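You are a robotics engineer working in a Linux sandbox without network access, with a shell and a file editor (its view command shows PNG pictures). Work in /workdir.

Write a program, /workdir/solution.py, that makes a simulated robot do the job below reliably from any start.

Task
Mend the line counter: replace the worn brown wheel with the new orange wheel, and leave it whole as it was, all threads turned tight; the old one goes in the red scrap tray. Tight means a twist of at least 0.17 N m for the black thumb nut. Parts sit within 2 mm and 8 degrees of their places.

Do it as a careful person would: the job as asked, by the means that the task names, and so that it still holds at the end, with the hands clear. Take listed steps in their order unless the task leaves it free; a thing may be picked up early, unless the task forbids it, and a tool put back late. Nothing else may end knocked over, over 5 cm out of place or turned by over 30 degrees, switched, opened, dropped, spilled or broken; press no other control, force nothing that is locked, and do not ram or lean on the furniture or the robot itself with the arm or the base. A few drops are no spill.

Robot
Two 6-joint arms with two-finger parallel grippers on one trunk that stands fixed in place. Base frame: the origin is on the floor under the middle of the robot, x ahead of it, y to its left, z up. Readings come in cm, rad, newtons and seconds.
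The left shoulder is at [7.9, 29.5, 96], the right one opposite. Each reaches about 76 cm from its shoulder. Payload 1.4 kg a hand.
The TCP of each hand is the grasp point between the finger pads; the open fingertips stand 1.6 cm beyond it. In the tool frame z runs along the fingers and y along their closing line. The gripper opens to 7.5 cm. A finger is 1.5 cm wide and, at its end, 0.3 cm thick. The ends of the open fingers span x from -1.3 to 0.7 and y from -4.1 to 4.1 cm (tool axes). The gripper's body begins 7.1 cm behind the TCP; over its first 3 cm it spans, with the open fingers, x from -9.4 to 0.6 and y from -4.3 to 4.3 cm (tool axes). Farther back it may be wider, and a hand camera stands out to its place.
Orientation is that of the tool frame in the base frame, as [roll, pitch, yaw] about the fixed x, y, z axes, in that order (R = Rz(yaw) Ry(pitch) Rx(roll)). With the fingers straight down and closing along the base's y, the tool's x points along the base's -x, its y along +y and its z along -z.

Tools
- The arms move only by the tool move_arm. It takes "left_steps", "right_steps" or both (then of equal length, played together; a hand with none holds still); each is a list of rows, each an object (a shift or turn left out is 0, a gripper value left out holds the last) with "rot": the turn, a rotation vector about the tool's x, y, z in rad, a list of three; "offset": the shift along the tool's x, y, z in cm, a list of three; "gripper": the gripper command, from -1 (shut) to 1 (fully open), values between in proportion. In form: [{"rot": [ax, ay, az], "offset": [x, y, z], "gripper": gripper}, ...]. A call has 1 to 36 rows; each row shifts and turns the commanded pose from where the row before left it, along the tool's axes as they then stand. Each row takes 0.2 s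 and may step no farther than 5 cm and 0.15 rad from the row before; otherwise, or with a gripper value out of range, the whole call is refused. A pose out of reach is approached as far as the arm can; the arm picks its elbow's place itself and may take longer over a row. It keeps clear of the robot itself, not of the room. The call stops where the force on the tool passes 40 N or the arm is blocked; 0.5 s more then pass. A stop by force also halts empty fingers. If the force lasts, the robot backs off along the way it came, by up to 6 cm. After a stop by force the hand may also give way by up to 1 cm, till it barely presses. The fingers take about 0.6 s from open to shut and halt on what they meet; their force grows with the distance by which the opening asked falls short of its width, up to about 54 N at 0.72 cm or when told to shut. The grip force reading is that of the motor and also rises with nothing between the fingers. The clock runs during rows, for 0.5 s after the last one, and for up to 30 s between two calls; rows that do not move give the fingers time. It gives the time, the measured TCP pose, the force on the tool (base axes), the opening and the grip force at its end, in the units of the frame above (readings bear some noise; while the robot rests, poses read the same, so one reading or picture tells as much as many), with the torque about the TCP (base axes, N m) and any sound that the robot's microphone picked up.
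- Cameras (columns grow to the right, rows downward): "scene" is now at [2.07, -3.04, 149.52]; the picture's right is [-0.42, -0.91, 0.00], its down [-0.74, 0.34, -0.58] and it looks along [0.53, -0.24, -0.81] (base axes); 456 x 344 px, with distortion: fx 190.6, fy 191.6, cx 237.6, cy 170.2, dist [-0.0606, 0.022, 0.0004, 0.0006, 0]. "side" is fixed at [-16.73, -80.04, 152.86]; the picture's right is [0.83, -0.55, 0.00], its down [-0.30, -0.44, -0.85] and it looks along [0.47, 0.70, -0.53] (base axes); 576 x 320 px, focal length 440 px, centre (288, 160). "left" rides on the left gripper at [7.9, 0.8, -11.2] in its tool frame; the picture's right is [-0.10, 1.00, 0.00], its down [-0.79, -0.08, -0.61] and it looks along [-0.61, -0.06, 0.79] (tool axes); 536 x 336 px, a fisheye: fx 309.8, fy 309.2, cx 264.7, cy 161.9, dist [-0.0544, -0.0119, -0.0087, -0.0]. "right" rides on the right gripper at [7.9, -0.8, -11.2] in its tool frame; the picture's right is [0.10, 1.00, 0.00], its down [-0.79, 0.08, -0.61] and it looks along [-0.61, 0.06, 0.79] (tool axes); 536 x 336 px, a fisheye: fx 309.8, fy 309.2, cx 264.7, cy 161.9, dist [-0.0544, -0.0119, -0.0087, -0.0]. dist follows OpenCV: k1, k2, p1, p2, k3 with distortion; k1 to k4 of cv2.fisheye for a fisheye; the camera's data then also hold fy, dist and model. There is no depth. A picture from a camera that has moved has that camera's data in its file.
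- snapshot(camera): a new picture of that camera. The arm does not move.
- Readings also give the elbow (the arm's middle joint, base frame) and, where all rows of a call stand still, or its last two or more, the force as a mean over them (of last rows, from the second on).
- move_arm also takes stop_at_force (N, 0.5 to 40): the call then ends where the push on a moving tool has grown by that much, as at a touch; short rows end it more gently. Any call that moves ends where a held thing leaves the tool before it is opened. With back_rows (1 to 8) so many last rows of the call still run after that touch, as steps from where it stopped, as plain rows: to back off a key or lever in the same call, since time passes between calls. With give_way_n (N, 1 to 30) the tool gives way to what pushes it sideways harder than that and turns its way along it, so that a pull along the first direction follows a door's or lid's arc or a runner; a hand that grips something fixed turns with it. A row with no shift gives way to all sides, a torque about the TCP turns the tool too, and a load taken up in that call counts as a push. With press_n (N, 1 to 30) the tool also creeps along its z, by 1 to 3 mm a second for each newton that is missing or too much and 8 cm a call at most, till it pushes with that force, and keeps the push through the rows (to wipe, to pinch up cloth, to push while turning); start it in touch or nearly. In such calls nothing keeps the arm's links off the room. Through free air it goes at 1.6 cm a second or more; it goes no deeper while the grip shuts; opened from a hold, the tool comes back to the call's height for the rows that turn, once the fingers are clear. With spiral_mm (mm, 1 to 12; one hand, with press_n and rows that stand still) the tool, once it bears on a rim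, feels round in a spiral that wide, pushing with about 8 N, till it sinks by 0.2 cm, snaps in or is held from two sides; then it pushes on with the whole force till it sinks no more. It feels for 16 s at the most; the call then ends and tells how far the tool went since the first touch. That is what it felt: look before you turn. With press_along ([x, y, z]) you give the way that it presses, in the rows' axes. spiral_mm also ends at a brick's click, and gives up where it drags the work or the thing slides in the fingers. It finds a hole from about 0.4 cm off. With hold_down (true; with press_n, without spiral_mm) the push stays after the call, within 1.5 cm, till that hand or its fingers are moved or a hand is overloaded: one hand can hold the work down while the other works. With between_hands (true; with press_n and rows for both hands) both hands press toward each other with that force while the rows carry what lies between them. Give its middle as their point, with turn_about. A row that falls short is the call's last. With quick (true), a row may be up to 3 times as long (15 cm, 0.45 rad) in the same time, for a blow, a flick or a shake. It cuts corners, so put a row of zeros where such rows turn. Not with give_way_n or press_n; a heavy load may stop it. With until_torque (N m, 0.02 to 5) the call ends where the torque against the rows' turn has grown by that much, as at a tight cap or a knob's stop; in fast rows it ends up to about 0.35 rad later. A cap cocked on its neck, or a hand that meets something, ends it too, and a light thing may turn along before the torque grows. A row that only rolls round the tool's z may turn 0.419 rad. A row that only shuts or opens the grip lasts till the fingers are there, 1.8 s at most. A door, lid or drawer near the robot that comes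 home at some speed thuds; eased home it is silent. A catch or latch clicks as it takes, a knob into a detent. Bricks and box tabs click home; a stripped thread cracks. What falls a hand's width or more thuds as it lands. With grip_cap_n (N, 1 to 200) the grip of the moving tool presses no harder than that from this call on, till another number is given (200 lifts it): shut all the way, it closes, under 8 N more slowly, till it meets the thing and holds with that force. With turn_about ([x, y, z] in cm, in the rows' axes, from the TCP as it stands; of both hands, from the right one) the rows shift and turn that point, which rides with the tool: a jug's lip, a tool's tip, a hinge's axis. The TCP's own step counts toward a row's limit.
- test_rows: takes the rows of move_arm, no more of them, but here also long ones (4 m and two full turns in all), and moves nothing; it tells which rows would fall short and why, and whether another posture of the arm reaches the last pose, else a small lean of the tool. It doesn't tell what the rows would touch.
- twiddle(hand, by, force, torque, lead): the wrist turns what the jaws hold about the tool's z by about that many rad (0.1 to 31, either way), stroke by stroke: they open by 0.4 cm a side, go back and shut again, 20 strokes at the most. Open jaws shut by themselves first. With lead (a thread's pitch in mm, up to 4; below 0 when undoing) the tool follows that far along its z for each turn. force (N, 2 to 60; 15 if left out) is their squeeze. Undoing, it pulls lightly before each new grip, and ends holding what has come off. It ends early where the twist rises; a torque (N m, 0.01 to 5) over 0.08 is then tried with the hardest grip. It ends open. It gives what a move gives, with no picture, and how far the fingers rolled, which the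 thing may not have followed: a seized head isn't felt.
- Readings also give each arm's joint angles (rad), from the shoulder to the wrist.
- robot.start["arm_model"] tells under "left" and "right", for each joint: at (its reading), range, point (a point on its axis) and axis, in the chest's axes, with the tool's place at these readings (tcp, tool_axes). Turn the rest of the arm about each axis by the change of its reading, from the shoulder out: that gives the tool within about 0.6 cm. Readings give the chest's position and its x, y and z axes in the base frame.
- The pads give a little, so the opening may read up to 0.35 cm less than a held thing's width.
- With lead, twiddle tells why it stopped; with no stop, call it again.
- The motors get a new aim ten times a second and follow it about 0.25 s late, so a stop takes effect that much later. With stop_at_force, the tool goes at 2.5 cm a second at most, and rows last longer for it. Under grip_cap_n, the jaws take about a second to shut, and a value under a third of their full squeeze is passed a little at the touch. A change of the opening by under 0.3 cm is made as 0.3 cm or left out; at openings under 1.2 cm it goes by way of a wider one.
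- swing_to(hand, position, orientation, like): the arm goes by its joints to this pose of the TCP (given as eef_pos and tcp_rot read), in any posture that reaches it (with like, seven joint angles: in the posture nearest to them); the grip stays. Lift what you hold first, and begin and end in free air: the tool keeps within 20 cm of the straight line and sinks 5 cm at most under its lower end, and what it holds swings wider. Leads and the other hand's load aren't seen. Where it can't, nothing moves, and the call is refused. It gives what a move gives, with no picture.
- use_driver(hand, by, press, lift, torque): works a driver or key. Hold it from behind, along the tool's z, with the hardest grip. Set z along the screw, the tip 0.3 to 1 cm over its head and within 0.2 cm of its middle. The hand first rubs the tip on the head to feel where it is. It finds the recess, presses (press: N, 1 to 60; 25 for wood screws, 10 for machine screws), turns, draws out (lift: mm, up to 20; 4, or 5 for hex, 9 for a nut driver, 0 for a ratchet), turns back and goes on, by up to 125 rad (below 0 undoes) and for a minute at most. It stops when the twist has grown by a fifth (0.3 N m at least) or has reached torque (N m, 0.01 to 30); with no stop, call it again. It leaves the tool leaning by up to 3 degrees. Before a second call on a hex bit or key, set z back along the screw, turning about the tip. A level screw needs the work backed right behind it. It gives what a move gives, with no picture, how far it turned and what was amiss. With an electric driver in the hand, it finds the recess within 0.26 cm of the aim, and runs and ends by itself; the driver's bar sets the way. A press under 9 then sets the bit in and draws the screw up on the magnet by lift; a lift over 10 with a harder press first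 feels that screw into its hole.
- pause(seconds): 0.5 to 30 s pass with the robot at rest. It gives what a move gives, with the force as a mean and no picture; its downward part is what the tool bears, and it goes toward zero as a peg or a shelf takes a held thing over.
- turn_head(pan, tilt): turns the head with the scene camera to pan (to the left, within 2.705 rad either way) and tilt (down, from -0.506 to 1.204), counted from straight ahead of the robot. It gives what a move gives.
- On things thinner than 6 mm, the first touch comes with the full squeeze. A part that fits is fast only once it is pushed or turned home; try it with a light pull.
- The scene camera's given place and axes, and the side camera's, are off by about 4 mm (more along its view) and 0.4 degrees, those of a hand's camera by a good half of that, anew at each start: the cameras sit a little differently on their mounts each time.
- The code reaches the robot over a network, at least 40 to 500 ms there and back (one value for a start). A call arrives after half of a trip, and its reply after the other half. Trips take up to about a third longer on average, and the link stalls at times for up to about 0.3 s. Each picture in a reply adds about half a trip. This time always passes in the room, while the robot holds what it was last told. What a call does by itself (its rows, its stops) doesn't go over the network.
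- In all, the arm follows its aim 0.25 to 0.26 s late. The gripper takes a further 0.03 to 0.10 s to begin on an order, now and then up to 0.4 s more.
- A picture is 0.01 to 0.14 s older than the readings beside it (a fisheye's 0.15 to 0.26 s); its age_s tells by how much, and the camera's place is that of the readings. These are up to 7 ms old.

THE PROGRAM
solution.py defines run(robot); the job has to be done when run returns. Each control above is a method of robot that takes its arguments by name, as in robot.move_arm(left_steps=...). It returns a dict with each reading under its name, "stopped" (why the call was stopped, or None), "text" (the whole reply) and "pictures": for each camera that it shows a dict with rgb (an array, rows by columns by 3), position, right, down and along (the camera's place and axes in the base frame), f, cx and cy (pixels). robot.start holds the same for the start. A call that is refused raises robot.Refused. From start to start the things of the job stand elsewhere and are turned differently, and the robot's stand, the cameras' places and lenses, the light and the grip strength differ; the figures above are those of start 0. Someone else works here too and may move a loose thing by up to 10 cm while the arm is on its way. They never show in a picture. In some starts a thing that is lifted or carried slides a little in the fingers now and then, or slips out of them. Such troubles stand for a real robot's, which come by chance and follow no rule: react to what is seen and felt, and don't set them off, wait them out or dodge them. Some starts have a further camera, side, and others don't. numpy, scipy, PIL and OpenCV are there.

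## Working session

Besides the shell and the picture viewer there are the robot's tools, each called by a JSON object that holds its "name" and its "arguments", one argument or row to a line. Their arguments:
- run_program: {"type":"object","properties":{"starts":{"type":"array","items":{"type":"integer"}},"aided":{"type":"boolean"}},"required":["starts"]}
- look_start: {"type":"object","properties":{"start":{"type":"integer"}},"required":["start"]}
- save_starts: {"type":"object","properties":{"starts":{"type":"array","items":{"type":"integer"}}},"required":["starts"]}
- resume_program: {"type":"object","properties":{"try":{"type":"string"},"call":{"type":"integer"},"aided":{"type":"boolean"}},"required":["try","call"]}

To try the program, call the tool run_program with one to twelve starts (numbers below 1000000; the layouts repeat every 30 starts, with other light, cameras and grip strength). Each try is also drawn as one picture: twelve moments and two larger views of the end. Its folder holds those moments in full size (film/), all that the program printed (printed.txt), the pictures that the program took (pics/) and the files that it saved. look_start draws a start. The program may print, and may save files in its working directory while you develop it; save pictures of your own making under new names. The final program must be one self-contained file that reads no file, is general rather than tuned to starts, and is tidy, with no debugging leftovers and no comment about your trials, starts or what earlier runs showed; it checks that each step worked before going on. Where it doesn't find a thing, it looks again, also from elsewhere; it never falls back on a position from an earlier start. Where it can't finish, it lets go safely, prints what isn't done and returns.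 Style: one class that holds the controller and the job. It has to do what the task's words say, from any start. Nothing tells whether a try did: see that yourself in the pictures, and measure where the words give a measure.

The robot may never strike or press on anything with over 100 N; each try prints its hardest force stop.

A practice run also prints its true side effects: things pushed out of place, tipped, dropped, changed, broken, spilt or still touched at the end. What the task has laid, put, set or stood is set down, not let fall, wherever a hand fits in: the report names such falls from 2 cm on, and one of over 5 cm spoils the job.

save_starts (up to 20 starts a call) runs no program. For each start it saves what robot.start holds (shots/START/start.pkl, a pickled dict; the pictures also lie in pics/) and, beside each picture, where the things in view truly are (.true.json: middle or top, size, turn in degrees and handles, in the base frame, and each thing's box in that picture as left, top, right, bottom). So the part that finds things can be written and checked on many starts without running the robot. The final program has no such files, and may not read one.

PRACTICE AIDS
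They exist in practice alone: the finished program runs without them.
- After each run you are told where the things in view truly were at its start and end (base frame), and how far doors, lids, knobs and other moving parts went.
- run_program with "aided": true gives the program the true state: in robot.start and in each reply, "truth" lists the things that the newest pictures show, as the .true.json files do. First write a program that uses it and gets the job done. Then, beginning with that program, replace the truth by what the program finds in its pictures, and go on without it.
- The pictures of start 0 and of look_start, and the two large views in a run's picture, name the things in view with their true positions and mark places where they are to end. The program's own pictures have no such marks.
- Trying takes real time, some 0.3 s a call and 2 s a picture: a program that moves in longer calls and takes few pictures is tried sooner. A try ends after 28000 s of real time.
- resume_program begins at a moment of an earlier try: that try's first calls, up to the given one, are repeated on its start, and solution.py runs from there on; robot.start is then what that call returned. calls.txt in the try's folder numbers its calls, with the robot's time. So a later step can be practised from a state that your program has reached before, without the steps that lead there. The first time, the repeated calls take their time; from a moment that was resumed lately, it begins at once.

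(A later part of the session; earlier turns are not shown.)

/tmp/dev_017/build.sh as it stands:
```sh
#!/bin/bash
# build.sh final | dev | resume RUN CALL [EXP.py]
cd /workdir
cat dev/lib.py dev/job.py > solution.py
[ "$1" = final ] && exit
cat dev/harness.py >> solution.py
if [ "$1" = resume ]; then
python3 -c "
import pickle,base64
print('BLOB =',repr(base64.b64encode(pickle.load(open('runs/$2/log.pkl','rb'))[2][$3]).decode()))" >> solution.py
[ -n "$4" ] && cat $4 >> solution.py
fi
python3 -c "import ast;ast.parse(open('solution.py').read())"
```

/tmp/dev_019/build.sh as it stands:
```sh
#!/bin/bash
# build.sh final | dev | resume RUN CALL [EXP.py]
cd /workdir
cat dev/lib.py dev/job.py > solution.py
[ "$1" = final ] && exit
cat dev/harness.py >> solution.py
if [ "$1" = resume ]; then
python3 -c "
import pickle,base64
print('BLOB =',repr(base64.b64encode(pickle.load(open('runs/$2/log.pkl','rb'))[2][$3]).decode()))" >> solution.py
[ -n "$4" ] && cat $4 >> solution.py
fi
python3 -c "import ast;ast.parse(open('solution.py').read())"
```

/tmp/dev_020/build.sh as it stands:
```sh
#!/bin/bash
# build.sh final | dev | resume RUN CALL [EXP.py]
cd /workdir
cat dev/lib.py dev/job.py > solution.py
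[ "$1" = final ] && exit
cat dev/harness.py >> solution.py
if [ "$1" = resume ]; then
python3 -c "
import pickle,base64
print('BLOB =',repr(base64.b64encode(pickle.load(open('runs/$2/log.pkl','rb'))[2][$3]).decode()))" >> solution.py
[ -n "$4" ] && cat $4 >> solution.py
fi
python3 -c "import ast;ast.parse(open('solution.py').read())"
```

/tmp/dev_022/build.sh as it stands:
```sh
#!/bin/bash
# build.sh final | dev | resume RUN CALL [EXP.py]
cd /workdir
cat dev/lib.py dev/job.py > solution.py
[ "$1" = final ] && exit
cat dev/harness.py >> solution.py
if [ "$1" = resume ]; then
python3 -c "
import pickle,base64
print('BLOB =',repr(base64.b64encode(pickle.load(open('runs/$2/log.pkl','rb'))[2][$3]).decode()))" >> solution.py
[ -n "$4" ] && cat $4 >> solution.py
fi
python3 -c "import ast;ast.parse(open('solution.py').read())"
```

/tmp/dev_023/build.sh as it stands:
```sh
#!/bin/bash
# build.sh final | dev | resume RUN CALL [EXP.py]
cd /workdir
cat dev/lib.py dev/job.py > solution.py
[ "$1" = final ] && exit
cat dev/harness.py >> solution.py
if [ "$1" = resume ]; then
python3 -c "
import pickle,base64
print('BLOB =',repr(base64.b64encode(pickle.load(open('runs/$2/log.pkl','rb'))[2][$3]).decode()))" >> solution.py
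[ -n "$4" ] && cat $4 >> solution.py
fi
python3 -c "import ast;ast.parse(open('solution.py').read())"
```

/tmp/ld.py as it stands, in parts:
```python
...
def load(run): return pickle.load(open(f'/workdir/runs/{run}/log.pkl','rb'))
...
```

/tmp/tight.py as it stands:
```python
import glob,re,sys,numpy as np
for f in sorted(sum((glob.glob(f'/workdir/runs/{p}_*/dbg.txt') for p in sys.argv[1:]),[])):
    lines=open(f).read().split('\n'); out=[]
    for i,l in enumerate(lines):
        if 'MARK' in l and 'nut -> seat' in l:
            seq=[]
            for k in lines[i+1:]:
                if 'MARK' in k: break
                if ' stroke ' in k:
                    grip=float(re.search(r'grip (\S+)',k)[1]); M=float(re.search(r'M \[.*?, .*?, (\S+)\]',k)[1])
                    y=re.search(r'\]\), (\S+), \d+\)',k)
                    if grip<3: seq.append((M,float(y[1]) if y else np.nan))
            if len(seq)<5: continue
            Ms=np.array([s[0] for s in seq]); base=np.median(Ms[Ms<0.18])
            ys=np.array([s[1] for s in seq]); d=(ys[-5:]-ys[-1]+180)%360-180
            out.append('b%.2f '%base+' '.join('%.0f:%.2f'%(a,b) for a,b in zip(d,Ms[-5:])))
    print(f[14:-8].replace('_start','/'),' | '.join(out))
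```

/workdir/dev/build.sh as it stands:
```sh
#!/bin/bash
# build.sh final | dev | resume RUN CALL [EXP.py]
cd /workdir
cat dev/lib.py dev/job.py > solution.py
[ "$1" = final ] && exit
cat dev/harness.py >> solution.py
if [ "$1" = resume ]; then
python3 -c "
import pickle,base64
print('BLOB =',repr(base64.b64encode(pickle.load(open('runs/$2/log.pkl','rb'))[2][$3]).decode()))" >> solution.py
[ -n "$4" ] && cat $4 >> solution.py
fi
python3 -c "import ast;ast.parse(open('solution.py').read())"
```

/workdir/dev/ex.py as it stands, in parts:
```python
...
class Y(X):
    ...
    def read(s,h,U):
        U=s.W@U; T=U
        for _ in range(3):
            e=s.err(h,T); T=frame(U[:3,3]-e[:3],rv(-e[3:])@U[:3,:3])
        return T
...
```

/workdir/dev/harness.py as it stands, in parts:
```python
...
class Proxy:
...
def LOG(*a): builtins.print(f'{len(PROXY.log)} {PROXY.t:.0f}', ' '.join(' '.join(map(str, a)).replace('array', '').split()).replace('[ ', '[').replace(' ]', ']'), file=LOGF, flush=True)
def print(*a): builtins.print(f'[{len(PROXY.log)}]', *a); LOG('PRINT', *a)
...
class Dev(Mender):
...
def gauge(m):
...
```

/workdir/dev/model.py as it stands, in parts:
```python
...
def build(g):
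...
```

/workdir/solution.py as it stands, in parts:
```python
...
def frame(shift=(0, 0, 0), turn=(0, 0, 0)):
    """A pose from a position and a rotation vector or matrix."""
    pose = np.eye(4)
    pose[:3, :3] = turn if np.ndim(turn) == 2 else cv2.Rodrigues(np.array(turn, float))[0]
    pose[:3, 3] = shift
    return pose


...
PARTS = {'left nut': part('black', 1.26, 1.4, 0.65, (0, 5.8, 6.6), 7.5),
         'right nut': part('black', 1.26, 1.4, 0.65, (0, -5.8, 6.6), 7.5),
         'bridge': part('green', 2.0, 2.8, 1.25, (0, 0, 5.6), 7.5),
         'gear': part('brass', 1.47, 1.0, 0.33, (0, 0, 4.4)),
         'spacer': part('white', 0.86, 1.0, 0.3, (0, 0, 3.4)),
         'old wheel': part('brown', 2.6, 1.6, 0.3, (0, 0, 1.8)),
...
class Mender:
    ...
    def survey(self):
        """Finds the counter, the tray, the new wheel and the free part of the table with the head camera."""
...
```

View /tmp/s.png

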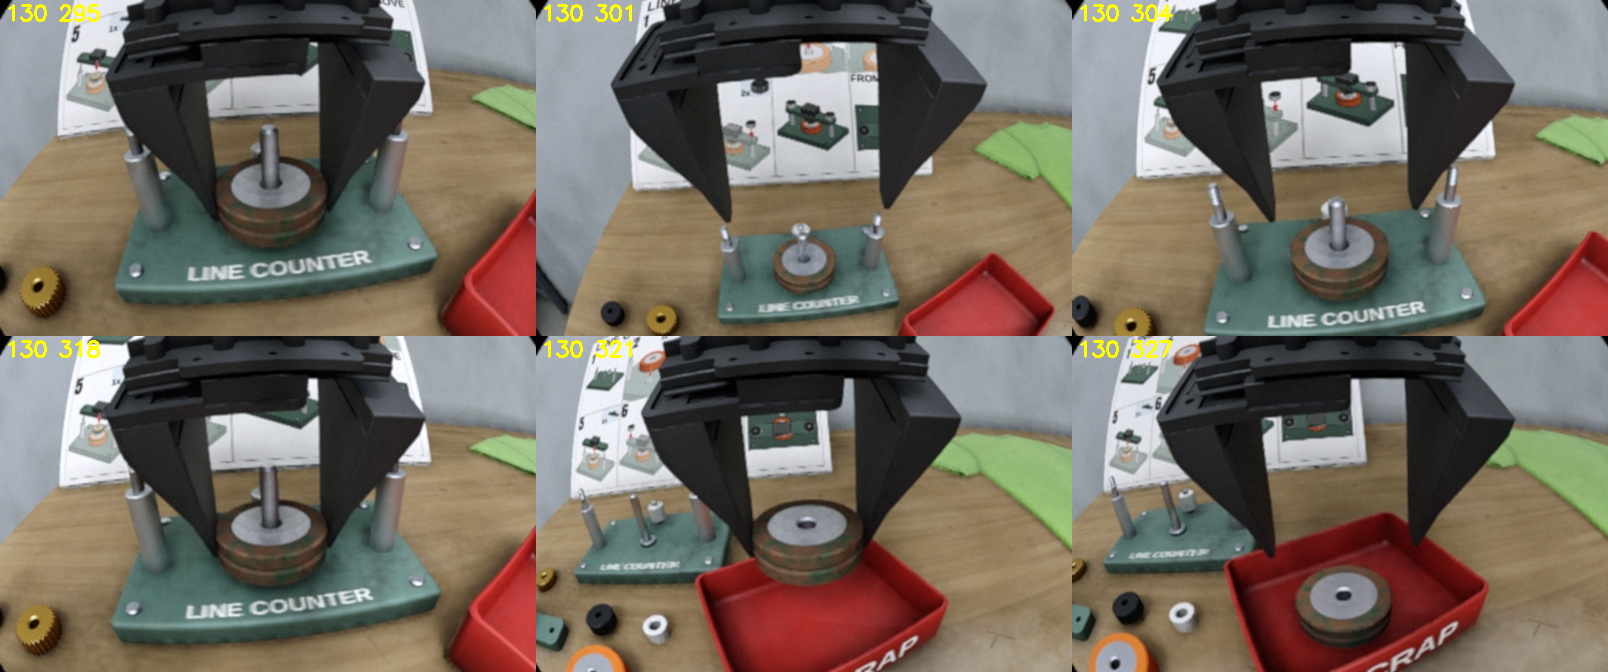

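```bash
cd /workdir; python3 - <<'E'
import cv2,numpy as np,glob
ims=[]
for n in (390,424,692):
    f=glob.glob(f'runs/034_start122/pics/{n:03d}_*.png')[0]
    im=cv2.rotate(cv2.imread(f),cv2.ROTATE_180); cv2.putText(im,f'122 {n}',(5,20),0,0.7,(0,255,255),2); ims.append(im)
cv2.imwrite('/tmp/s.png',np.hstack(ims))
E
```

```text
(no output)
```

View /tmp/s.png

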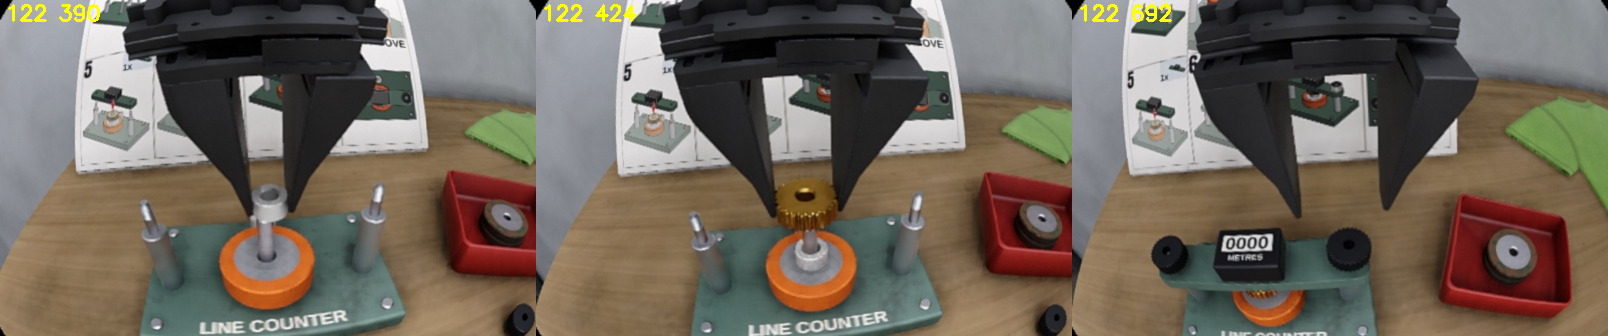

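{"name": "run_program", "arguments": {
  "starts": [133,134,135,136,137,138,139,140,141]
}}

```text
start 133: the program ran to its end; ended at 1152 s after 664 calls; force stops 0; side effects: none; picture: runs/035_start133/film.png
truly, at the start (base frame, cm): new orange wheel middle [44.1, 25.3, 74.8], turned -27.0 degrees; dial bridge middle [51.5, 9.5, 81.0], turned -90.0 degrees; black thumb nut middle [51.5, 15.3, 81.3], turned -90.0 degrees; black thumb nut middle [51.5, 3.7, 81.3], turned -90.0 degrees; worn brown wheel middle [51.5, 9.5, 76.6], turned -90.0 degrees; scrap tray top [47.8, -8.3, 74.4], turned 108.0 degrees; red scrap tray middle [47.8, -8.3, 75.5], turned 108.0 degrees
truly, at the end (base frame, cm): new orange wheel middle [51.5, 9.5, 76.6], turned -28.0 degrees; white spacer middle [51.5, 9.5, 77.9], turned -93.0 degrees; brass counter gear middle [51.5, 9.5, 78.9], turned -90.0 degrees; dial bridge middle [51.5, 9.5, 81.0], turned -90.0 degrees; black thumb nut middle [51.5, 15.3, 81.3], turned -169.0 degrees; black thumb nut middle [51.5, 3.7, 81.3], turned -60.0 degrees; worn brown wheel middle [48.3, -8.2, 75.2], turned -90.0 degrees; scrap tray top [47.8, -8.3, 74.4], turned 108.0 degrees; green t-shirt middle [59.9, -48.5, 74.2], its own corners (two of the hem, then the upper outer ends) [[33.9, -66.8, 74.2], [33.9, -30.3, 74.3], [72.6, -21.1, 74.3], [72.6, -76.0, 74.3]], the middle of its top edge [82.3, -48.5, 74.2], 100% lying open
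Done: the new wheel is in, both nuts are tight and the old wheel lies in the tray.

start 134: the program ran to its end; ended at 1311 s after 750 calls; force stops 0; side effects: none; picture: runs/035_start134/film.png
truly, at the start (base frame, cm): new orange wheel middle [41.8, 19.5, 74.8], turned 149.0 degrees; dial bridge middle [51.5, 4.5, 81.0], turned -90.0 degrees; black thumb nut middle [51.5, 10.3, 81.3], turned -90.0 degrees; black thumb nut middle [51.5, -1.3, 81.3], turned -90.0 degrees; worn brown wheel middle [51.5, 4.5, 76.6], turned -90.0 degrees; scrap tray top [49.6, -13.2, 74.4], turned 178.0 degrees; red scrap tray middle [49.6, -13.2, 75.5], turned 178.0 degrees
truly, at the end (base frame, cm): new orange wheel middle [51.5, 4.5, 76.6], turned 149.0 degrees; white spacer middle [51.5, 4.5, 77.9], turned -92.0 degrees; brass counter gear middle [51.5, 4.5, 78.9], turned -90.0 degrees; dial bridge middle [51.5, 4.5, 81.0], turned -90.0 degrees; black thumb nut middle [51.5, 10.3, 81.3], turned -69.0 degrees; black thumb nut middle [51.5, -1.3, 81.3], turned -105.0 degrees; worn brown wheel middle [49.7, -13.4, 75.2], turned -92.0 degrees; scrap tray top [49.7, -13.2, 74.4], turned 178.0 degrees; green t-shirt middle [59.9, -53.5, 74.2], its own corners (two of the hem, then the upper outer ends) [[33.9, -71.8, 74.2], [33.9, -35.3, 74.3], [72.6, -26.1, 74.3], [72.6, -81.0, 74.3]], the middle of its top edge [82.3, -53.5, 74.2], 100% lying open
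Done: the new wheel is in, both nuts are tight and the old wheel lies in the tray.

start 135: the program ran to its end; ended at 1021 s after 617 calls; force stops 0; side effects: none; picture: runs/035_start135/film.png
truly, at the start (base frame, cm): new orange wheel middle [54.5, -1.1, 74.8], turned -47.0 degrees; brass counter gear middle [46.5, -10.5, 78.9], turned -90.0 degrees; dial bridge middle [46.5, -10.5, 81.0], turned -90.0 degrees; black thumb nut middle [46.5, -4.7, 81.3], turned -90.0 degrees; black thumb nut middle [46.5, -16.3, 81.3], turned -90.0 degrees; worn brown wheel middle [46.5, -10.5, 76.6], turned -90.0 degrees; scrap tray top [35.2, -12.9, 74.4], turned 96.0 degrees; red scrap tray middle [35.2, -12.9, 75.5], turned 96.0 degrees; leaflet middle [72.0, -12.7, 87.3], turned -93.0 degrees
truly, at the end (base frame, cm): new orange wheel middle [46.5, -10.5, 76.6], turned -67.0 degrees; white spacer middle [46.5, -10.5, 77.9], turned -87.0 degrees; brass counter gear middle [46.5, -10.5, 78.9], turned -90.0 degrees; dial bridge middle [46.5, -10.5, 81.0], turned -90.0 degrees; black thumb nut middle [46.5, -4.7, 81.3], turned -119.0 degrees; black thumb nut middle [46.5, -16.3, 81.3], turned -18.0 degrees; worn brown wheel middle [34.9, -13.2, 75.2], turned -91.0 degrees; scrap tray top [35.2, -12.8, 74.4], turned 96.0 degrees; red scrap tray middle [35.2, -12.8, 75.5], turned 96.0 degrees
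Done: the new wheel is in, both nuts are tight and the old wheel lies in the tray.

start 136: the program ran to its end; ended at 1356 s after 743 calls; force stops 0; side effects: none; picture: runs/035_start136/film.png
truly, at the start (base frame, cm): new orange wheel middle [39.9, 1.1, 74.8], turned -147.0 degrees; brass counter gear middle [51.5, 4.5, 78.9], turned -90.0 degrees; dial bridge middle [51.5, 4.5, 81.0], turned -90.0 degrees; black thumb nut middle [51.5, 10.3, 81.3], turned -90.0 degrees; black thumb nut middle [51.5, -1.3, 81.3], turned -90.0 degrees; worn brown wheel middle [51.5, 4.5, 76.6], turned -90.0 degrees; scrap tray top [45.3, -12.7, 74.4], turned -104.0 degrees; red scrap tray middle [45.3, -12.7, 75.5], turned -104.0 degrees
truly, at the end (base frame, cm): new orange wheel middle [51.5, 4.5, 76.6], turned -147.0 degrees; white spacer middle [51.5, 4.5, 77.9], turned -89.0 degrees; brass counter gear middle [51.5, 4.5, 78.9], turned -90.0 degrees; dial bridge middle [51.5, 4.5, 81.0], turned -90.0 degrees; black thumb nut middle [51.5, 10.3, 81.3], turned -116.0 degrees; black thumb nut middle [51.5, -1.3, 81.3], turned -72.0 degrees; worn brown wheel middle [45.2, -12.6, 75.2], turned -109.0 degrees; scrap tray top [45.3, -12.8, 74.4], turned -104.0 degrees; red scrap tray middle [45.3, -12.8, 75.5], turned -104.0 degrees; green t-shirt middle [59.9, -53.5, 74.2], its own corners (two of the hem, then the upper outer ends) [[33.9, -71.8, 74.2], [33.9, -35.3, 74.3], [72.6, -26.1, 74.3], [72.6, -81.0, 74.3]], the middle of its top edge [82.3, -53.5, 74.2], 100% lying open
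Done: the new wheel is in, both nuts are tight and the old wheel lies in the tray.

start 137: the program ran to its end; ended at 1273 s after 748 calls; force stops 0; side effects: none; picture: runs/035_start137/film.png
truly, at the start (base frame, cm): new orange wheel middle [55.2, 3.7, 74.8], turned 106.0 degrees; dial bridge middle [46.5, -0.5, 81.0], turned -90.0 degrees; black thumb nut middle [46.5, 5.3, 81.3], turned -90.0 degrees; black thumb nut middle [46.5, -6.3, 81.3], turned -90.0 degrees; worn brown wheel middle [46.5, -0.5, 76.6], turned -90.0 degrees; scrap tray top [38.8, -17.1, 74.4], turned -98.0 degrees; red scrap tray middle [38.8, -17.1, 75.5], turned -98.0 degrees; leaflet middle [70.9, -0.2, 87.3], turned -89.0 degrees
truly, at the end (base frame, cm): new orange wheel middle [46.5, -0.5, 76.6], turned 106.0 degrees; white spacer middle [46.5, -0.5, 77.9], turned -91.0 degrees; brass counter gear middle [46.5, -0.5, 78.9], turned -91.0 degrees; dial bridge middle [46.5, -0.5, 81.0], turned -90.0 degrees; black thumb nut middle [46.5, 5.3, 81.3], turned -109.0 degrees; black thumb nut middle [46.5, -6.3, 81.3], turned -77.0 degrees; worn brown wheel middle [38.5, -17.3, 75.2], turned -90.0 degrees; scrap tray top [38.8, -17.0, 74.4], turned -98.0 degrees; red scrap tray middle [38.8, -17.0, 75.5], turned -98.0 degrees; green t-shirt middle [54.9, -58.5, 74.2], its own corners (two of the hem, then the upper outer ends) [[28.9, -76.8, 74.2], [28.9, -40.3, 74.3], [67.6, -31.1, 74.3], [67.6, -86.0, 74.3]], the middle of its top edge [77.3, -58.5, 74.2], 100% lying open
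Done: the new wheel is in, both nuts are tight and the old wheel lies in the tray.

start 138: the program ran to its end; ended at 1167 s after 622 calls; force stops 0; side effects: none; picture: runs/035_start138/film.png
truly, at the start (base frame, cm): new orange wheel middle [39.2, 9.3, 74.8], turned -21.0 degrees; dial bridge middle [46.5, -0.5, 81.0], turned -90.0 degrees; black thumb nut middle [46.5, 5.3, 81.3], turned -90.0 degrees; black thumb nut middle [46.5, -6.3, 81.3], turned -90.0 degrees; worn brown wheel middle [46.5, -0.5, 76.6], turned -90.0 degrees; scrap tray top [37.8, -13.8, 74.4], turned -62.0 degrees; red scrap tray middle [37.8, -13.8, 75.5], turned -62.0 degrees
truly, at the end (base frame, cm): new orange wheel middle [46.5, -0.5, 76.6], turned -20.0 degrees; white spacer middle [46.5, -0.5, 77.9], turned -90.0 degrees; brass counter gear middle [46.5, -0.5, 78.9], turned -91.0 degrees; dial bridge middle [46.5, -0.5, 81.0], turned -90.0 degrees; black thumb nut middle [46.5, 5.3, 81.3], turned -107.0 degrees; black thumb nut middle [46.5, -6.3, 81.3], turned -80.0 degrees; worn brown wheel middle [37.5, -14.2, 75.2], turned -92.0 degrees; scrap tray top [37.8, -13.8, 74.4], turned -62.0 degrees; red scrap tray middle [37.8, -13.8, 75.5], turned -62.0 degrees; green t-shirt middle [54.9, -58.5, 74.2], its own corners (two of the hem, then the upper outer ends) [[28.9, -76.8, 74.2], [28.9, -40.3, 74.3], [67.6, -31.1, 74.3], [67.6, -86.0, 74.3]], the middle of its top edge [77.3, -58.5, 74.2], 100% lying open
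Done: the new wheel is in, both nuts are tight and the old wheel lies in the tray.

start 139: the program ran to its end; ended at 1168 s after 728 calls; force stops 0; side effects: none; picture: runs/035_start139/film.png
truly, at the start (base frame, cm): new orange wheel middle [39.9, 20.4, 74.8], turned 42.0 degrees; dial bridge middle [51.5, 4.5, 81.0], turned -90.0 degrees; black thumb nut middle [51.5, 10.3, 81.3], turned -90.0 degrees; black thumb nut middle [51.5, -1.3, 81.3], turned -90.0 degrees; worn brown wheel middle [51.5, 4.5, 76.6], turned -90.0 degrees; scrap tray top [49.4, -16.9, 74.4], turned -96.0 degrees; red scrap tray middle [49.4, -16.9, 75.5], turned -96.0 degrees
truly, at the end (base frame, cm): new orange wheel middle [51.5, 4.5, 76.6], turned 41.0 degrees; white spacer middle [51.5, 4.5, 77.9], turned -91.0 degrees; brass counter gear middle [51.5, 4.5, 78.9], turned -91.0 degrees; dial bridge middle [51.5, 4.4, 81.0], turned -90.0 degrees; black thumb nut middle [51.5, 10.3, 81.3], turned -64.0 degrees; black thumb nut middle [51.5, -1.3, 81.3], turned -34.0 degrees; worn brown wheel middle [49.5, -16.9, 75.2], turned -90.0 degrees; scrap tray top [49.5, -16.8, 74.4], turned -96.0 degrees; red scrap tray middle [49.5, -16.8, 75.5], turned -96.0 degrees; green t-shirt middle [59.9, -53.5, 74.2], its own corners (two of the hem, then the upper outer ends) [[33.9, -71.8, 74.2], [33.9, -35.3, 74.3], [72.6, -26.1, 74.3], [72.6, -81.0, 74.3]], the middle of its top edge [82.3, -53.5, 74.2], 100% lying open
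Done: the new wheel is in, both nuts are tight and the old wheel lies in the tray.

start 140: the program ran to its end; ended at 1254 s after 672 calls; force stops 0; side effects: none; picture: runs/035_start140/film.png
truly, at the start (base frame, cm): new orange wheel middle [56.9, 24.7, 74.8], turned 73.0 degrees; dial bridge middle [46.5, 4.5, 81.0], turned -90.0 degrees; black thumb nut middle [46.5, 10.3, 81.3], turned -90.0 degrees; black thumb nut middle [46.5, -1.3, 81.3], turned -90.0 degrees; worn brown wheel middle [46.5, 4.5, 76.6], turned -90.0 degrees; scrap tray top [39.8, -13.4, 74.4], turned 120.0 degrees; red scrap tray middle [39.8, -13.4, 75.5], turned 120.0 degrees; leaflet middle [67.4, -2.5, 87.3], turned -87.0 degrees
truly, at the end (base frame, cm): new orange wheel middle [46.5, 4.5, 76.6], turned 73.0 degrees; white spacer middle [46.5, 4.5, 77.9], turned -90.0 degrees; brass counter gear middle [46.5, 4.5, 78.9], turned -90.0 degrees; dial bridge middle [46.5, 4.5, 81.0], turned -90.0 degrees; black thumb nut middle [46.5, 10.3, 81.3], turned -173.0 degrees; black thumb nut middle [46.5, -1.3, 81.3], turned -72.0 degrees; worn brown wheel middle [39.8, -13.5, 75.2], turned -71.0 degrees; scrap tray top [39.9, -13.4, 74.4], turned 120.0 degrees; green t-shirt middle [54.9, -53.5, 74.2], its own corners (two of the hem, then the upper outer ends) [[28.9, -71.8, 74.2], [28.9, -35.3, 74.3], [67.6, -26.1, 74.3], [67.6, -81.0, 74.3]], the middle of its top edge [77.3, -53.5, 74.2], 100% lying open; red scrap tray middle [39.9, -13.4, 75.5], turned 120.0 degrees
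Trying again: the old wheel left the fingers.
Trying again: the gear left the fingers.
Done: the new wheel is in, both nuts are tight and the old wheel lies in the tray.

start 141: the program ran to its end; ended at 1280 s after 620 calls; force stops 0; side effects: none; picture: runs/035_start141/film.png
truly, at the start (base frame, cm): new orange wheel middle [34.7, 2.4, 74.8], turned 91.0 degrees; brass counter gear middle [46.5, 4.5, 78.9], turned -90.0 degrees; dial bridge middle [46.5, 4.5, 81.0], turned -90.0 degrees; black thumb nut middle [46.5, 10.3, 81.3], turned -90.0 degrees; black thumb nut middle [46.5, -1.3, 81.3], turned -90.0 degrees; worn brown wheel middle [46.5, 4.5, 76.6], turned -90.0 degrees; scrap tray top [45.6, -15.5, 74.4], turned -96.0 degrees; red scrap tray middle [45.6, -15.5, 75.5], turned -96.0 degrees; leaflet middle [67.5, 1.7, 87.3], turned -97.0 degrees
truly, at the end (base frame, cm): new orange wheel middle [46.5, 4.5, 76.6], turned 91.0 degrees; white spacer middle [46.5, 4.5, 77.9], turned -93.0 degrees; brass counter gear middle [46.5, 4.5, 78.9], turned -90.0 degrees; dial bridge middle [46.5, 4.5, 81.0], turned -90.0 degrees; black thumb nut middle [46.5, 10.3, 81.3], turned -169.0 degrees; black thumb nut middle [46.5, -1.3, 81.3], turned -74.0 degrees; worn brown wheel middle [45.4, -15.3, 75.2], turned -91.0 degrees; scrap tray top [45.6, -15.4, 74.4], turned -96.0 degrees; green t-shirt middle [54.9, -53.5, 74.2], its own corners (two of the hem, then the upper outer ends) [[28.9, -71.8, 74.2], [28.9, -35.3, 74.3], [67.6, -26.1, 74.3], [67.6, -81.0, 74.3]], the middle of its top edge [77.3, -53.5, 74.2], 100% lying open; red scrap tray middle [45.6, -15.4, 75.5], turned -96.0 degrees
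Done: the new wheel is in, both nuts are tight and the old wheel lies in the tray.
```

{"name": "save_starts", "arguments": {
  "starts": [122,112]
}}

```text
shots/122: start.pkl, pics/000_scene.true.json, pics/000_right.true.json, pics/000_left.true.json, pics/000_side.true.json
shots/112: start.pkl, pics/000_scene.true.json, pics/000_right.true.json, pics/000_left.true.json, pics/000_side.true.json
```

```bash
cd /workdir; cmp solution.py backup/solution_033.py && echo same; tail -2 runs/034_start122/calls.txt; tail -2 runs/033_start112/calls.txt
```

```text
same
632 1190.7 s snapshot
633 1195.6 s move_arm
620 1037.2 s snapshot
621 1042.1 s move_arm
```

```bash
cd /workdir; cat > dev/gauge.sh <<'S'
#!/bin/bash
# gauge.sh START: experiment that measures the nuts' tightness at the end of a finished try
cd /workdir; dev/build.sh dev
python3 - "$1" >> solution.py <<'E'
import pickle,sys,json
s=pickle.load(open(f'shots/{sys.argv[1]}/start.pkl','rb'))
print('MODEL =',json.dumps(s['arm_model'],default=lambda a:a.tolist()))
print('''
def run(robot):
    global PROXY
    PROXY = Proxy(robot); PROXY.start = dict(robot.start); PROXY.start.setdefault('arm_model', MODEL)
    try:
        m = Dev(PROXY); PROXY.snapshot(camera='scene'); m.survey()
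        m.seated.discard('old wheel'); del m.where['old wheel']
        m.seated.add('new wheel'); m.where['new wheel'] = frame(PARTS['new wheel'].seat)
        gauge(m)
    except Exception:
        LOG(traceback.format_exc()); builtins.print(traceback.format_exc()[-400:])
''')
E
python3 -c "import ast;ast.parse(open('solution.py').read())"
S
chmod +x dev/gauge.sh; dev/gauge.sh 122; grep -c '' solution.py; grep '^MODEL' solution.py | cut -c1-200
```

```text
1489
MODEL = {"left": {"at": [0.2152, 0.13753, 0.00017, 1.65126, 1.35315, 1.57411, 0.21537], "range": [[-2.58309, 3.01942], [-1.53589, 2.05949], [0.0, 0.0], [0.03491, 3.05433], [-1.53589, 1.53589], [0.0349
```

{"name": "resume_program", "arguments": {
  "try": "034_start122",
  "call": 633,
  "aided": true
}}

```text
start 122: the program crashed; ended at 1196 s after 0 calls; force stops 0; side effects: none; picture: runs/037_start122/film.png
truly, at the start (base frame, cm): new orange wheel middle [55.8, 5.1, 74.8], turned 122.0 degrees; brass counter gear middle [46.5, 9.5, 78.9], turned -90.0 degrees; dial bridge middle [46.5, 9.5, 81.0], turned -90.0 degrees; black thumb nut middle [46.5, 15.3, 81.3], turned -90.0 degrees; black thumb nut middle [46.5, 3.7, 81.3], turned -90.0 degrees; worn brown wheel middle [46.5, 9.5, 76.6], turned -90.0 degrees; scrap tray top [47.1, -10.5, 74.4], turned 65.0 degrees; red scrap tray middle [47.1, -10.5, 75.5], turned 65.0 degrees
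truly, at the end (base frame, cm): new orange wheel middle [46.5, 9.5, 76.6], turned 123.0 degrees; brass counter gear middle [46.5, 9.5, 78.9], turned -90.0 degrees; dial bridge middle [46.5, 9.5, 81.0], turned -90.0 degrees; black thumb nut middle [46.5, 15.3, 81.3], turned -168.0 degrees; black thumb nut middle [46.5, 3.7, 81.3], turned 86.0 degrees; worn brown wheel middle [47.4, -10.6, 75.2], turned -110.0 degrees; scrap tray top [47.1, -10.5, 74.4], turned 65.0 degrees; green t-shirt middle [54.9, -48.5, 74.2], its own corners (two of the hem, then the upper outer ends) [[28.9, -66.7, 74.2], [28.9, -30.3, 74.3], [67.6, -21.0, 74.3], [67.6, -76.0, 74.3]], the middle of its top edge [77.3, -48.5, 74.2], 100% lying open
", line 88, in _run_code
          ~~~~~~~~~~~~~~^^^^^^^^^^^^^^^
  File "<frozen runpy>", line 294, in run_path
  File "<frozen runpy>", line 98, in _run_module_code
  File "<frozen runpy>", line 88, in _run_code
  File "solution.py", line 1477, in <module>
    MODEL = {"left": {"at": [0.2152, 0.13753, 0.00017, 1.65126, 1.35315, 1.57411, 0.21537], "range": [[-2.58309, 3.01942], [-1.53589, 2.05949], [0.0, 0.0], [0.03491, 3.05433], [-1.53589, 1.53589], [0.03491, 3.10669], [-2.05949, 2.05949]], "point": [[6.0, 30.0, -4.09], [7.95, 29.57, 0.0], [7.95, 29.57, 0.0], [11.49, 28.8, 26.15], [36.13, 23.41, 26.71], [39.98, 22.57, 19.31], [36.13, 23.43, 15.78]], "axis": [[0.0, 0.0, -1.0], [0.2135, 0.9769, 0.0], [0.0, 0.0, 0.0], [0.2135, 0.9769, 0.0], [0.2135, 0.9769, 0.0], [0.9769, -0.2135, -0.0004], [-0.0004, -0.0034, 1.0]], "slides": [false, false, false, false, false, false, false], "tcp": [31.73, 23.47, 2.68], "tool_axes": [[-1.0, -0.0003, -0.0004], [-0.0003, 1.0, 0.0034], [0.0004, 0.0034, -1.0]]}, "right": {"at": [0.73793, 0.22864, 0.0, 1.54078, 1.36834, 1.5769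, 0.73443], "range": [[-2.58309, 3.01942], [-1.53589, 2.05949], [0.0, 0.0], [0.03491, 3.05433], [-1.53589, 1.53589], [0.03491, 3.10669], [-2.05949, 2.05949]], "point": [[6.0, -30.0, -4.09], [7.48, -28.65, 0.0], [7.48, -28.65, 0.0], [11.9, -24.63, 25.71], [30.55, -7.67, 26.76], [33.49, -5.0, 19.38], [30.6, -7.66, 15.83]], "axis": [[0.0, 0.0, 1.0], [-0.6728, 0.7398, 0.0], [0.0, 0.0, 0.0], [-0.6728, 0.7398, 0.0], [-0.6728, 0.7398, 0.0], [-0.7398, -0.6728, -0.0039], [0.007, -0.0019, -1.0]], "slides": [false, false, false, false, false, false, false], "tcp": [26.29, -7.7, 2.7], "tool_axes": [[-1.0, -0.0036, -0.007], [-0.0035, 1.0, -0.0019], [0.007, -0.0019, -1.0]]}}
                                                                                                                                                                                                                                                                                                                                                                                                                                                                                                                                                                                                   ^^^^^
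NameError: name 'false' is not defined. Did you mean: 'False'?
```

```bash
cd /workdir; sed -i "s/print('MODEL =',json.dumps(s\['arm_model'\],default=lambda a:a.tolist()))/print('MODEL =',json.loads(json.dumps(s['arm_model'],default=lambda a:a.tolist())))/" dev/gauge.sh; dev/gauge.sh 122; mkdir -p /tmp/chk; cd /tmp/chk; python3 -c "
import runpy; g=runpy.run_path('/workdir/solution.py'); print(g['MODEL']['left']['slides'])"
```

```text
[False, False, False, False, False, False, False]
```

{"name": "resume_program", "arguments": {
  "try": "034_start122",
  "call": 633,
  "aided": true
}}

```text
start 122: the program ran to its end; ended at 1297 s after 75 calls; force stops 0; side effects: none; picture: runs/038_start122/film.png
truly, at the start (base frame, cm): new orange wheel middle [55.8, 5.1, 74.8], turned 122.0 degrees; brass counter gear middle [46.5, 9.5, 78.9], turned -90.0 degrees; dial bridge middle [46.5, 9.5, 81.0], turned -90.0 degrees; black thumb nut middle [46.5, 15.3, 81.3], turned -90.0 degrees; black thumb nut middle [46.5, 3.7, 81.3], turned -90.0 degrees; worn brown wheel middle [46.5, 9.5, 76.6], turned -90.0 degrees; scrap tray top [47.1, -10.5, 74.4], turned 65.0 degrees; red scrap tray middle [47.1, -10.5, 75.5], turned 65.0 degrees
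truly, at the end (base frame, cm): new orange wheel middle [46.5, 9.5, 76.6], turned 123.0 degrees; brass counter gear middle [46.5, 9.5, 78.9], turned -90.0 degrees; dial bridge middle [46.5, 9.5, 81.0], turned -90.0 degrees; black thumb nut middle [46.5, 15.3, 81.3], turned -172.0 degrees; black thumb nut middle [46.5, 3.7, 81.3], turned 86.0 degrees; worn brown wheel middle [47.4, -10.6, 75.2], turned -110.0 degrees; scrap tray top [47.1, -10.5, 74.4], turned 65.0 degrees; red scrap tray middle [47.1, -10.5, 75.5], turned 65.0 degrees; leaflet middle [72.6, 10.1, 87.3], turned -91.0 degrees; green t-shirt middle [54.9, -48.5, 74.2], its own corners (two of the hem, then the upper outer ends) [[28.9, -66.7, 74.2], [28.9, -30.3, 74.3], [67.6, -21.0, 74.3], [67.6, -76.0, 74.3]], the middle of its top edge [77.3, -48.5, 74.2], 100% lying open
```

```bash
cd /workdir; grep GAUGE runs/038_start122/dbg.txt; dev/build.sh final; for r in 033_start112 034_start122 035_start141; do cmp solution.py runs/$r/solution.py && echo "same as $r"; done; grep -n -i -E "pickle|open\(|truth|dbg|harness|start [0-9]" solution.py; tail -4 solution.py
```

```text
39 1248 GAUGE left nut 50:0.06 47:0.10 44:0.08 40:0.08 37:0.04 33:0.12 30:0.11 26:0.07 23:0.07 19:0.12 16:0.10 13:0.15 10:0.18 6:0.26 3:0.25 0:0.25 -4:0.32
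72 1292 GAUGE right nut 52:0.09 49:0.07 45:0.09 42:0.06 39:0.05 35:0.06 32:0.08 29:0.11 25:0.10 22:0.15 19:0.17 16:0.14 12:0.24 9:0.24 6:0.29 3:0.33 0:0.36
same as 033_start112
same as 034_start122
same as 035_start141


def run(robot):
    Mender(robot).mend()
```

```bash
cd /workdir; grep -h GAUGE runs/019_*/dbg.txt | cut -d' ' -f4- | cut -c1-220; echo; python3 /tmp/tight.py 022 023 024
```

```text
left nut 52:0.06 49:0.08 46:0.11 43:0.16 39:0.13 36:0.09 32:0.13 29:0.13 26:0.14 23:0.18 19:0.19 17:0.21 13:0.27 10:0.32 7:0.33 4:0.40 1:0.31
right nut 52:0.06 48:0.08 45:0.12 41:0.11 38:0.12 35:0.15 31:0.17 28:0.15 25:0.15 22:0.27 18:0.25 15:0.32 12:0.41 9:0.44 6:0.45 3:0.55 0:0.50
left nut 52:0.08 49:0.06 45:0.03 41:0.09 38:0.08 34:0.10 32:0.10 28:0.10 25:0.11 21:0.19 18:0.23 15:0.25 12:0.32 8:0.32 5:0.39 2:0.45 -1:0.49
right nut 51:0.06 48:0.04 45:0.11 42:0.08 38:0.15 35:0.21 32:0.19 29:0.24 25:0.31 22:0.35 19:0.37 16:0.42 13:0.48 10:0.49 7:0.53 5:0.56 1:0.65
left nut 51:0.08 48:0.11 44:0.04 41:0.07 37:0.08 34:0.03 30:0.02 26:0.11 23:0.10 20:0.10 17:0.15 13:0.17 10:0.20 7:0.23 3:0.25 0:0.34 -3:0.40
right nut 52:0.10 49:0.07 45:0.06 42:0.07 38:0.06 34:0.09 31:0.08 28:0.12 24:0.14 21:0.14 18:0.22 15:0.23 11:0.24 8:0.32 5:0.30 2:0.41 -1:0.39
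left nut 52:0.07 48:0.07 45:0.14 42:0.09 38:0.08 35:0.05 31:0.05 28:0.14 25:0.16 22:0.19 19:0.15 15:0.28 12:0.25 9:0.29 6:0.39 3:0.43 0:0.45
right nut 52:0.07 48:0.09 45:0.08 41:0.11 38:0.11 35:0.13 31:0.14 28:0.20 25:0.20 22:0.25 19:0.30 15:0.29 13:0.33 9:0.37 6:0.46 3:0.53 0:0.61
left nut 51:0.06 47:0.07 44:0.10 40:0.07 37:0.07 33:0.12 30:0.07 26:0.06 23:0.05 19:0.13 16:0.15 13:0.21 9:0.16 6:0.16 3:0.26 0:0.29 -3:0.31
right nut 52:0.04 49:0.02 46:0.07 42:0.11 39:0.07 35:0.14 32:0.09 28:0.11 25:0.08 21:0.14 18:0.16 15:0.17 12:0.20 9:0.25 6:0.25 3:0.29 0:0.35
left nut 51:0.08 48:0.07 44:-0.02 41:0.07 37:0.09 34:0.10 30:0.11 27:0.08 23:0.11 20:0.11 17:0.16 14:0.15 11:0.21 7:0.27 4:0.28 1:0.35 -2:0.43
right nut 51:0.09 48:0.09 45:0.10 41:0.06 38:0.09 34:0.08 31:0.07 28:0.11 24:0.17 21:0.18 18:0.13 15:0.13 12:0.29 8:0.28 5:0.36 3:0.37 -1:0.41

022/13 
022/18 b0.08 47:0.08 35:0.13 23:0.11 11:0.24 0:0.38 | b0.07 48:0.09 36:0.06 24:0.20 12:0.33 0:0.46
022/19 b0.08 45:0.11 33:0.10 21:0.15 9:0.30 0:0.39 | b0.09 40:0.10 29:0.12 18:0.16 9:0.32 0:0.43
022/21 b0.08 39:0.09 28:0.11 16:0.19 6:0.35 0:0.44 | b0.07 26:0.06 15:0.25 4:0.35 1:0.31 0:0.43
022/23 b0.08 31:0.09 19:0.09 8:0.26 5:0.30 0:0.44 | b0.08 46:0.11 34:0.09 22:0.17 10:0.33 0:0.49
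022/24 b0.08 47:0.08 35:0.06 22:0.08 11:0.27 0:0.39 | b0.08 45:0.08 33:0.08 21:0.23 9:0.33 0:0.43
022/25 b0.06 45:0.08 32:0.06 20:0.21 9:0.34 0:0.47 | b0.08 48:0.10 35:0.11 23:0.11 11:0.32 0:0.45
022/26 b0.08 35:0.06 23:0.13 13:0.27 7:0.36 0:0.49 | b0.07 43:0.12 30:0.09 19:0.17 8:0.30 0:0.44
022/29 b0.09 45:0.10 33:0.12 21:0.15 10:0.22 0:0.41 | b0.07 45:0.05 32:0.05 21:0.20 10:0.24 0:0.45
022/36 b0.08 41:0.10 30:0.15 19:0.35 8:0.36 0:0.45 | b0.09 43:0.09 31:0.12 20:0.28 10:0.34 0:0.48
022/44 
022/67 b0.08 43:0.07 31:0.09 19:0.13 8:0.27 0:0.41 | b0.07 36:0.10 24:0.20 14:0.31 11:0.35 0:0.46
023/13 b0.07 27:0.07 16:0.20 7:0.30 5:0.34 0:0.41 | b0.08 38:0.09 26:0.06 15:0.20 5:0.28 0:0.42
023/23 b0.07 44:0.07 32:0.09 20:0.11 9:0.30 0:0.44 | b0.08 47:0.10 34:0.09 23:0.11 11:0.23 0:0.38
023/31 b0.08 47:0.12 35:0.13 22:0.14 11:0.23 0:0.37 | b0.09 47:0.12 34:0.12 23:0.20 11:0.35 0:0.58
023/40 b0.07 28:0.07 16:0.18 6:0.29 6:0.29 0:0.37 | b0.07 32:0.14 20:0.21 12:0.29 6:0.29 0:0.44
023/43 
023/44 b0.07 41:0.12 28:0.09 17:0.22 7:0.34 0:0.43 | b0.09 47:0.10 34:0.07 22:0.18 10:0.31 0:0.40
023/48 b0.07 41:0.09 29:0.09 18:0.20 7:0.34 0:0.51 | b0.08 28:0.10 16:0.24 5:0.31 0:0.19 0:0.38
023/49 b0.08 48:0.08 36:0.09 23:0.11 12:0.22 0:0.41 | b0.09 49:0.12 37:0.12 24:0.12 12:0.20 0:0.37
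023/55 b0.06 48:0.08 35:0.10 23:0.10 11:0.30 0:0.49 | b0.09 49:0.06 36:0.13 24:0.11 12:0.26 0:0.37
023/59 b0.08 45:0.07 33:0.10 22:0.10 11:0.22 0:0.40 | b0.09 44:0.14 32:0.08 20:0.14 9:0.32 0:0.40
023/66 b0.08 45:0.10 33:0.10 21:0.07 10:0.22 0:0.39 | b0.08 49:0.11 36:0.12 24:0.23 12:0.34 0:0.53
023/74 b0.07 31:0.08 19:0.12 8:0.29 3:0.32 0:0.44 | b0.09 36:0.10 25:0.11 14:0.24 7:0.27 0:0.42
024/32 b0.07 14:0.30 9:0.33 9:0.31 8:0.28 0:0.55 | b0.08 31:0.12 19:0.20 8:0.30 2:0.29 0:0.45
024/33 b0.08 42:0.09 30:0.06 18:0.16 8:0.34 0:0.45 | b0.08 32:0.10 20:0.13 10:0.21 3:0.20 0:0.37
024/34 b0.08 38:0.09 26:0.09 15:0.22 6:0.33 0:0.45 | b0.09 44:0.10 32:0.08 20:0.18 8:0.28 0:0.38
024/35 b0.08 36:0.10 24:0.08 12:0.16 4:0.26 0:0.39 | b0.08 43:0.10 32:0.08 20:0.14 9:0.28 0:0.37
024/37 b0.07 44:0.10 32:0.06 21:0.16 11:0.33 0:0.45 | b0.08 47:0.06 35:0.08 23:0.13 11:0.26 0:0.42
024/38 b0.09 38:0.09 26:0.07 15:0.22 6:0.33 0:0.46 | b0.07 44:0.12 31:0.12 19:0.16 7:0.25 0:0.39
024/39 b0.08 45:0.12 32:0.07 20:0.10 9:0.29 0:0.43 | b0.09 40:0.11 28:0.14 17:0.26 7:0.32 0:0.50
024/41 b0.07 47:0.07 35:0.07 22:0.11 11:0.23 0:0.43 | b0.07 37:0.11 25:0.13 14:0.22 7:0.35 0:0.49
024/42 b0.07 45:0.10 33:0.10 21:0.07 10:0.20 0:0.38 | b0.07 37:0.08 25:0.18 14:0.32 10:0.31 0:0.57
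024/43 b0.06 31:0.05 20:0.25 10:0.35 4:0.24 0:0.61 | b0.07 46:0.07 34:0.05 22:0.14 12:0.24 0:0.38
024/45 b0.08 20:0.08 9:0.25 1:0.31 1:0.28 0:0.40 | b0.07 41:0.07 29:0.07 18:0.18 7:0.26 0:0.37
024/46 
```

```bash
cd /workdir; python3 /tmp/tight.py 019; cat > /tmp/gfit.py <<'E'
import glob,re,sys,numpy as np
from scipy.optimize import least_squares
for f in sorted(sum((glob.glob(f'/workdir/runs/{p}_*/dbg.txt') for p in sys.argv[1:]),[])):
    out=[]
    for l in open(f):
        if 'GAUGE' in l:
            d=np.array([[float(a),float(b)] for a,b in re.findall(r'(-?\d+):(-?[\d.]+)',l)])
            r=least_squares(lambda p:p[0]+p[1]*np.maximum(p[2]-d[:,0],0)-d[:,1],[0.08,0.012,24.3]).x
            out.append('base %.2f slope %.4f contact %.0f net %.2f'%(*r,r[1]*r[2]))
    if out: print(f[14:-8],' | '.join(out))
E
python3 /tmp/gfit.py 019 038; grep -h ' stroke ' runs/024_start35/dbg.txt | head -3 | cut -c1-200
```

```text
019/0 b0.06 -66:0.05 122:0.03 2:0.45 2:0.33 0:0.57 | b0.07 -92:0.06 167:0.07 66:0.06 0:0.61 0:0.63
019/1 b0.08 -3:0.06 179:0.10 0:0.07 -180:0.05 0:0.10
019/10 b0.04 110:0.06 -80:0.03 90:0.02 0:0.57 0:0.43 | b0.05 -135:0.08 73:0.04 8:0.54 8:0.24 0:0.64
019/13 b0.09 115:0.05 -88:0.09 1:0.28 1:0.31 0:0.28
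019/15 b0.06 -61:0.10 129:0.07 0:0.31 0:0.22 0:0.37 | b0.06 -174:0.06 5:0.05 -176:0.07 5:0.31 0:0.41
019/17 b0.08 112:0.06 -59:0.07 130:0.10 2:0.55 0:0.56 | b0.08 -55:-0.04 -165:0.07 84:0.12 0:0.27 0:0.50
019/20 b0.07 -177:0.10 3:0.08 -178:0.07 7:0.28 0:0.39 | b0.09 1:0.02 -120:0.10 119:0.10 5:0.29 0:0.37
019/22 
019/27 b0.08 -109:0.08 92:0.08 0:0.35 0:0.24 0:0.41 | b0.08 15:0.13 -165:0.07 16:0.17 8:0.28 0:0.43
019/28 
019/5 b0.08 26:0.08 -105:0.08 123:0.02 5:0.29 0:0.62 | b0.07 -138:0.07 42:0.16 4:0.49 2:0.55 0:0.33
019/7 
019_start0 base 0.11 slope 0.0090 contact 30 net 0.27 | base 0.11 slope 0.0135 contact 32 net 0.43
019_start10 base 0.08 slope 0.0135 contact 29 net 0.39 | base 0.07 slope 0.0131 contact 43 net 0.56
019_start15 base 0.07 slope 0.0110 contact 23 net 0.26 | base 0.08 slope 0.0102 contact 30 net 0.31
019_start17 base 0.08 slope 0.0117 contact 31 net 0.36 | base 0.10 slope 0.0137 contact 33 net 0.45
019_start20 base 0.08 slope 0.0085 contact 23 net 0.20 | base 0.08 slope 0.0097 contact 25 net 0.25
019_start27 base 0.07 slope 0.0124 contact 23 net 0.29 | base 0.09 slope 0.0115 contact 27 net 0.31
038_start122 base 0.08 slope 0.0093 contact 21 net 0.20 | base 0.08 slope 0.0101 contact 27 net 0.27
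21 50 stroke [-0.15 -0.03 0.05] M [0.12, -0.13, -0.1] grip 2.34 56.9 true (([0. , 5.8, 6.6]), 31.0, 0)
24 54 stroke [0.07 0.2 0.27] M [0.03, 0.05, 0.05] grip 4.05 0.0 true (([0. , 5.8, 6.6]), 31.0, 0)
26 58 stroke [-0.07 0.1 0.03] M [-0.01, -0.44, -0.07] grip 2.34 57.3 true (([0. , 5.8, 6.7]), 152.0, 0)
```

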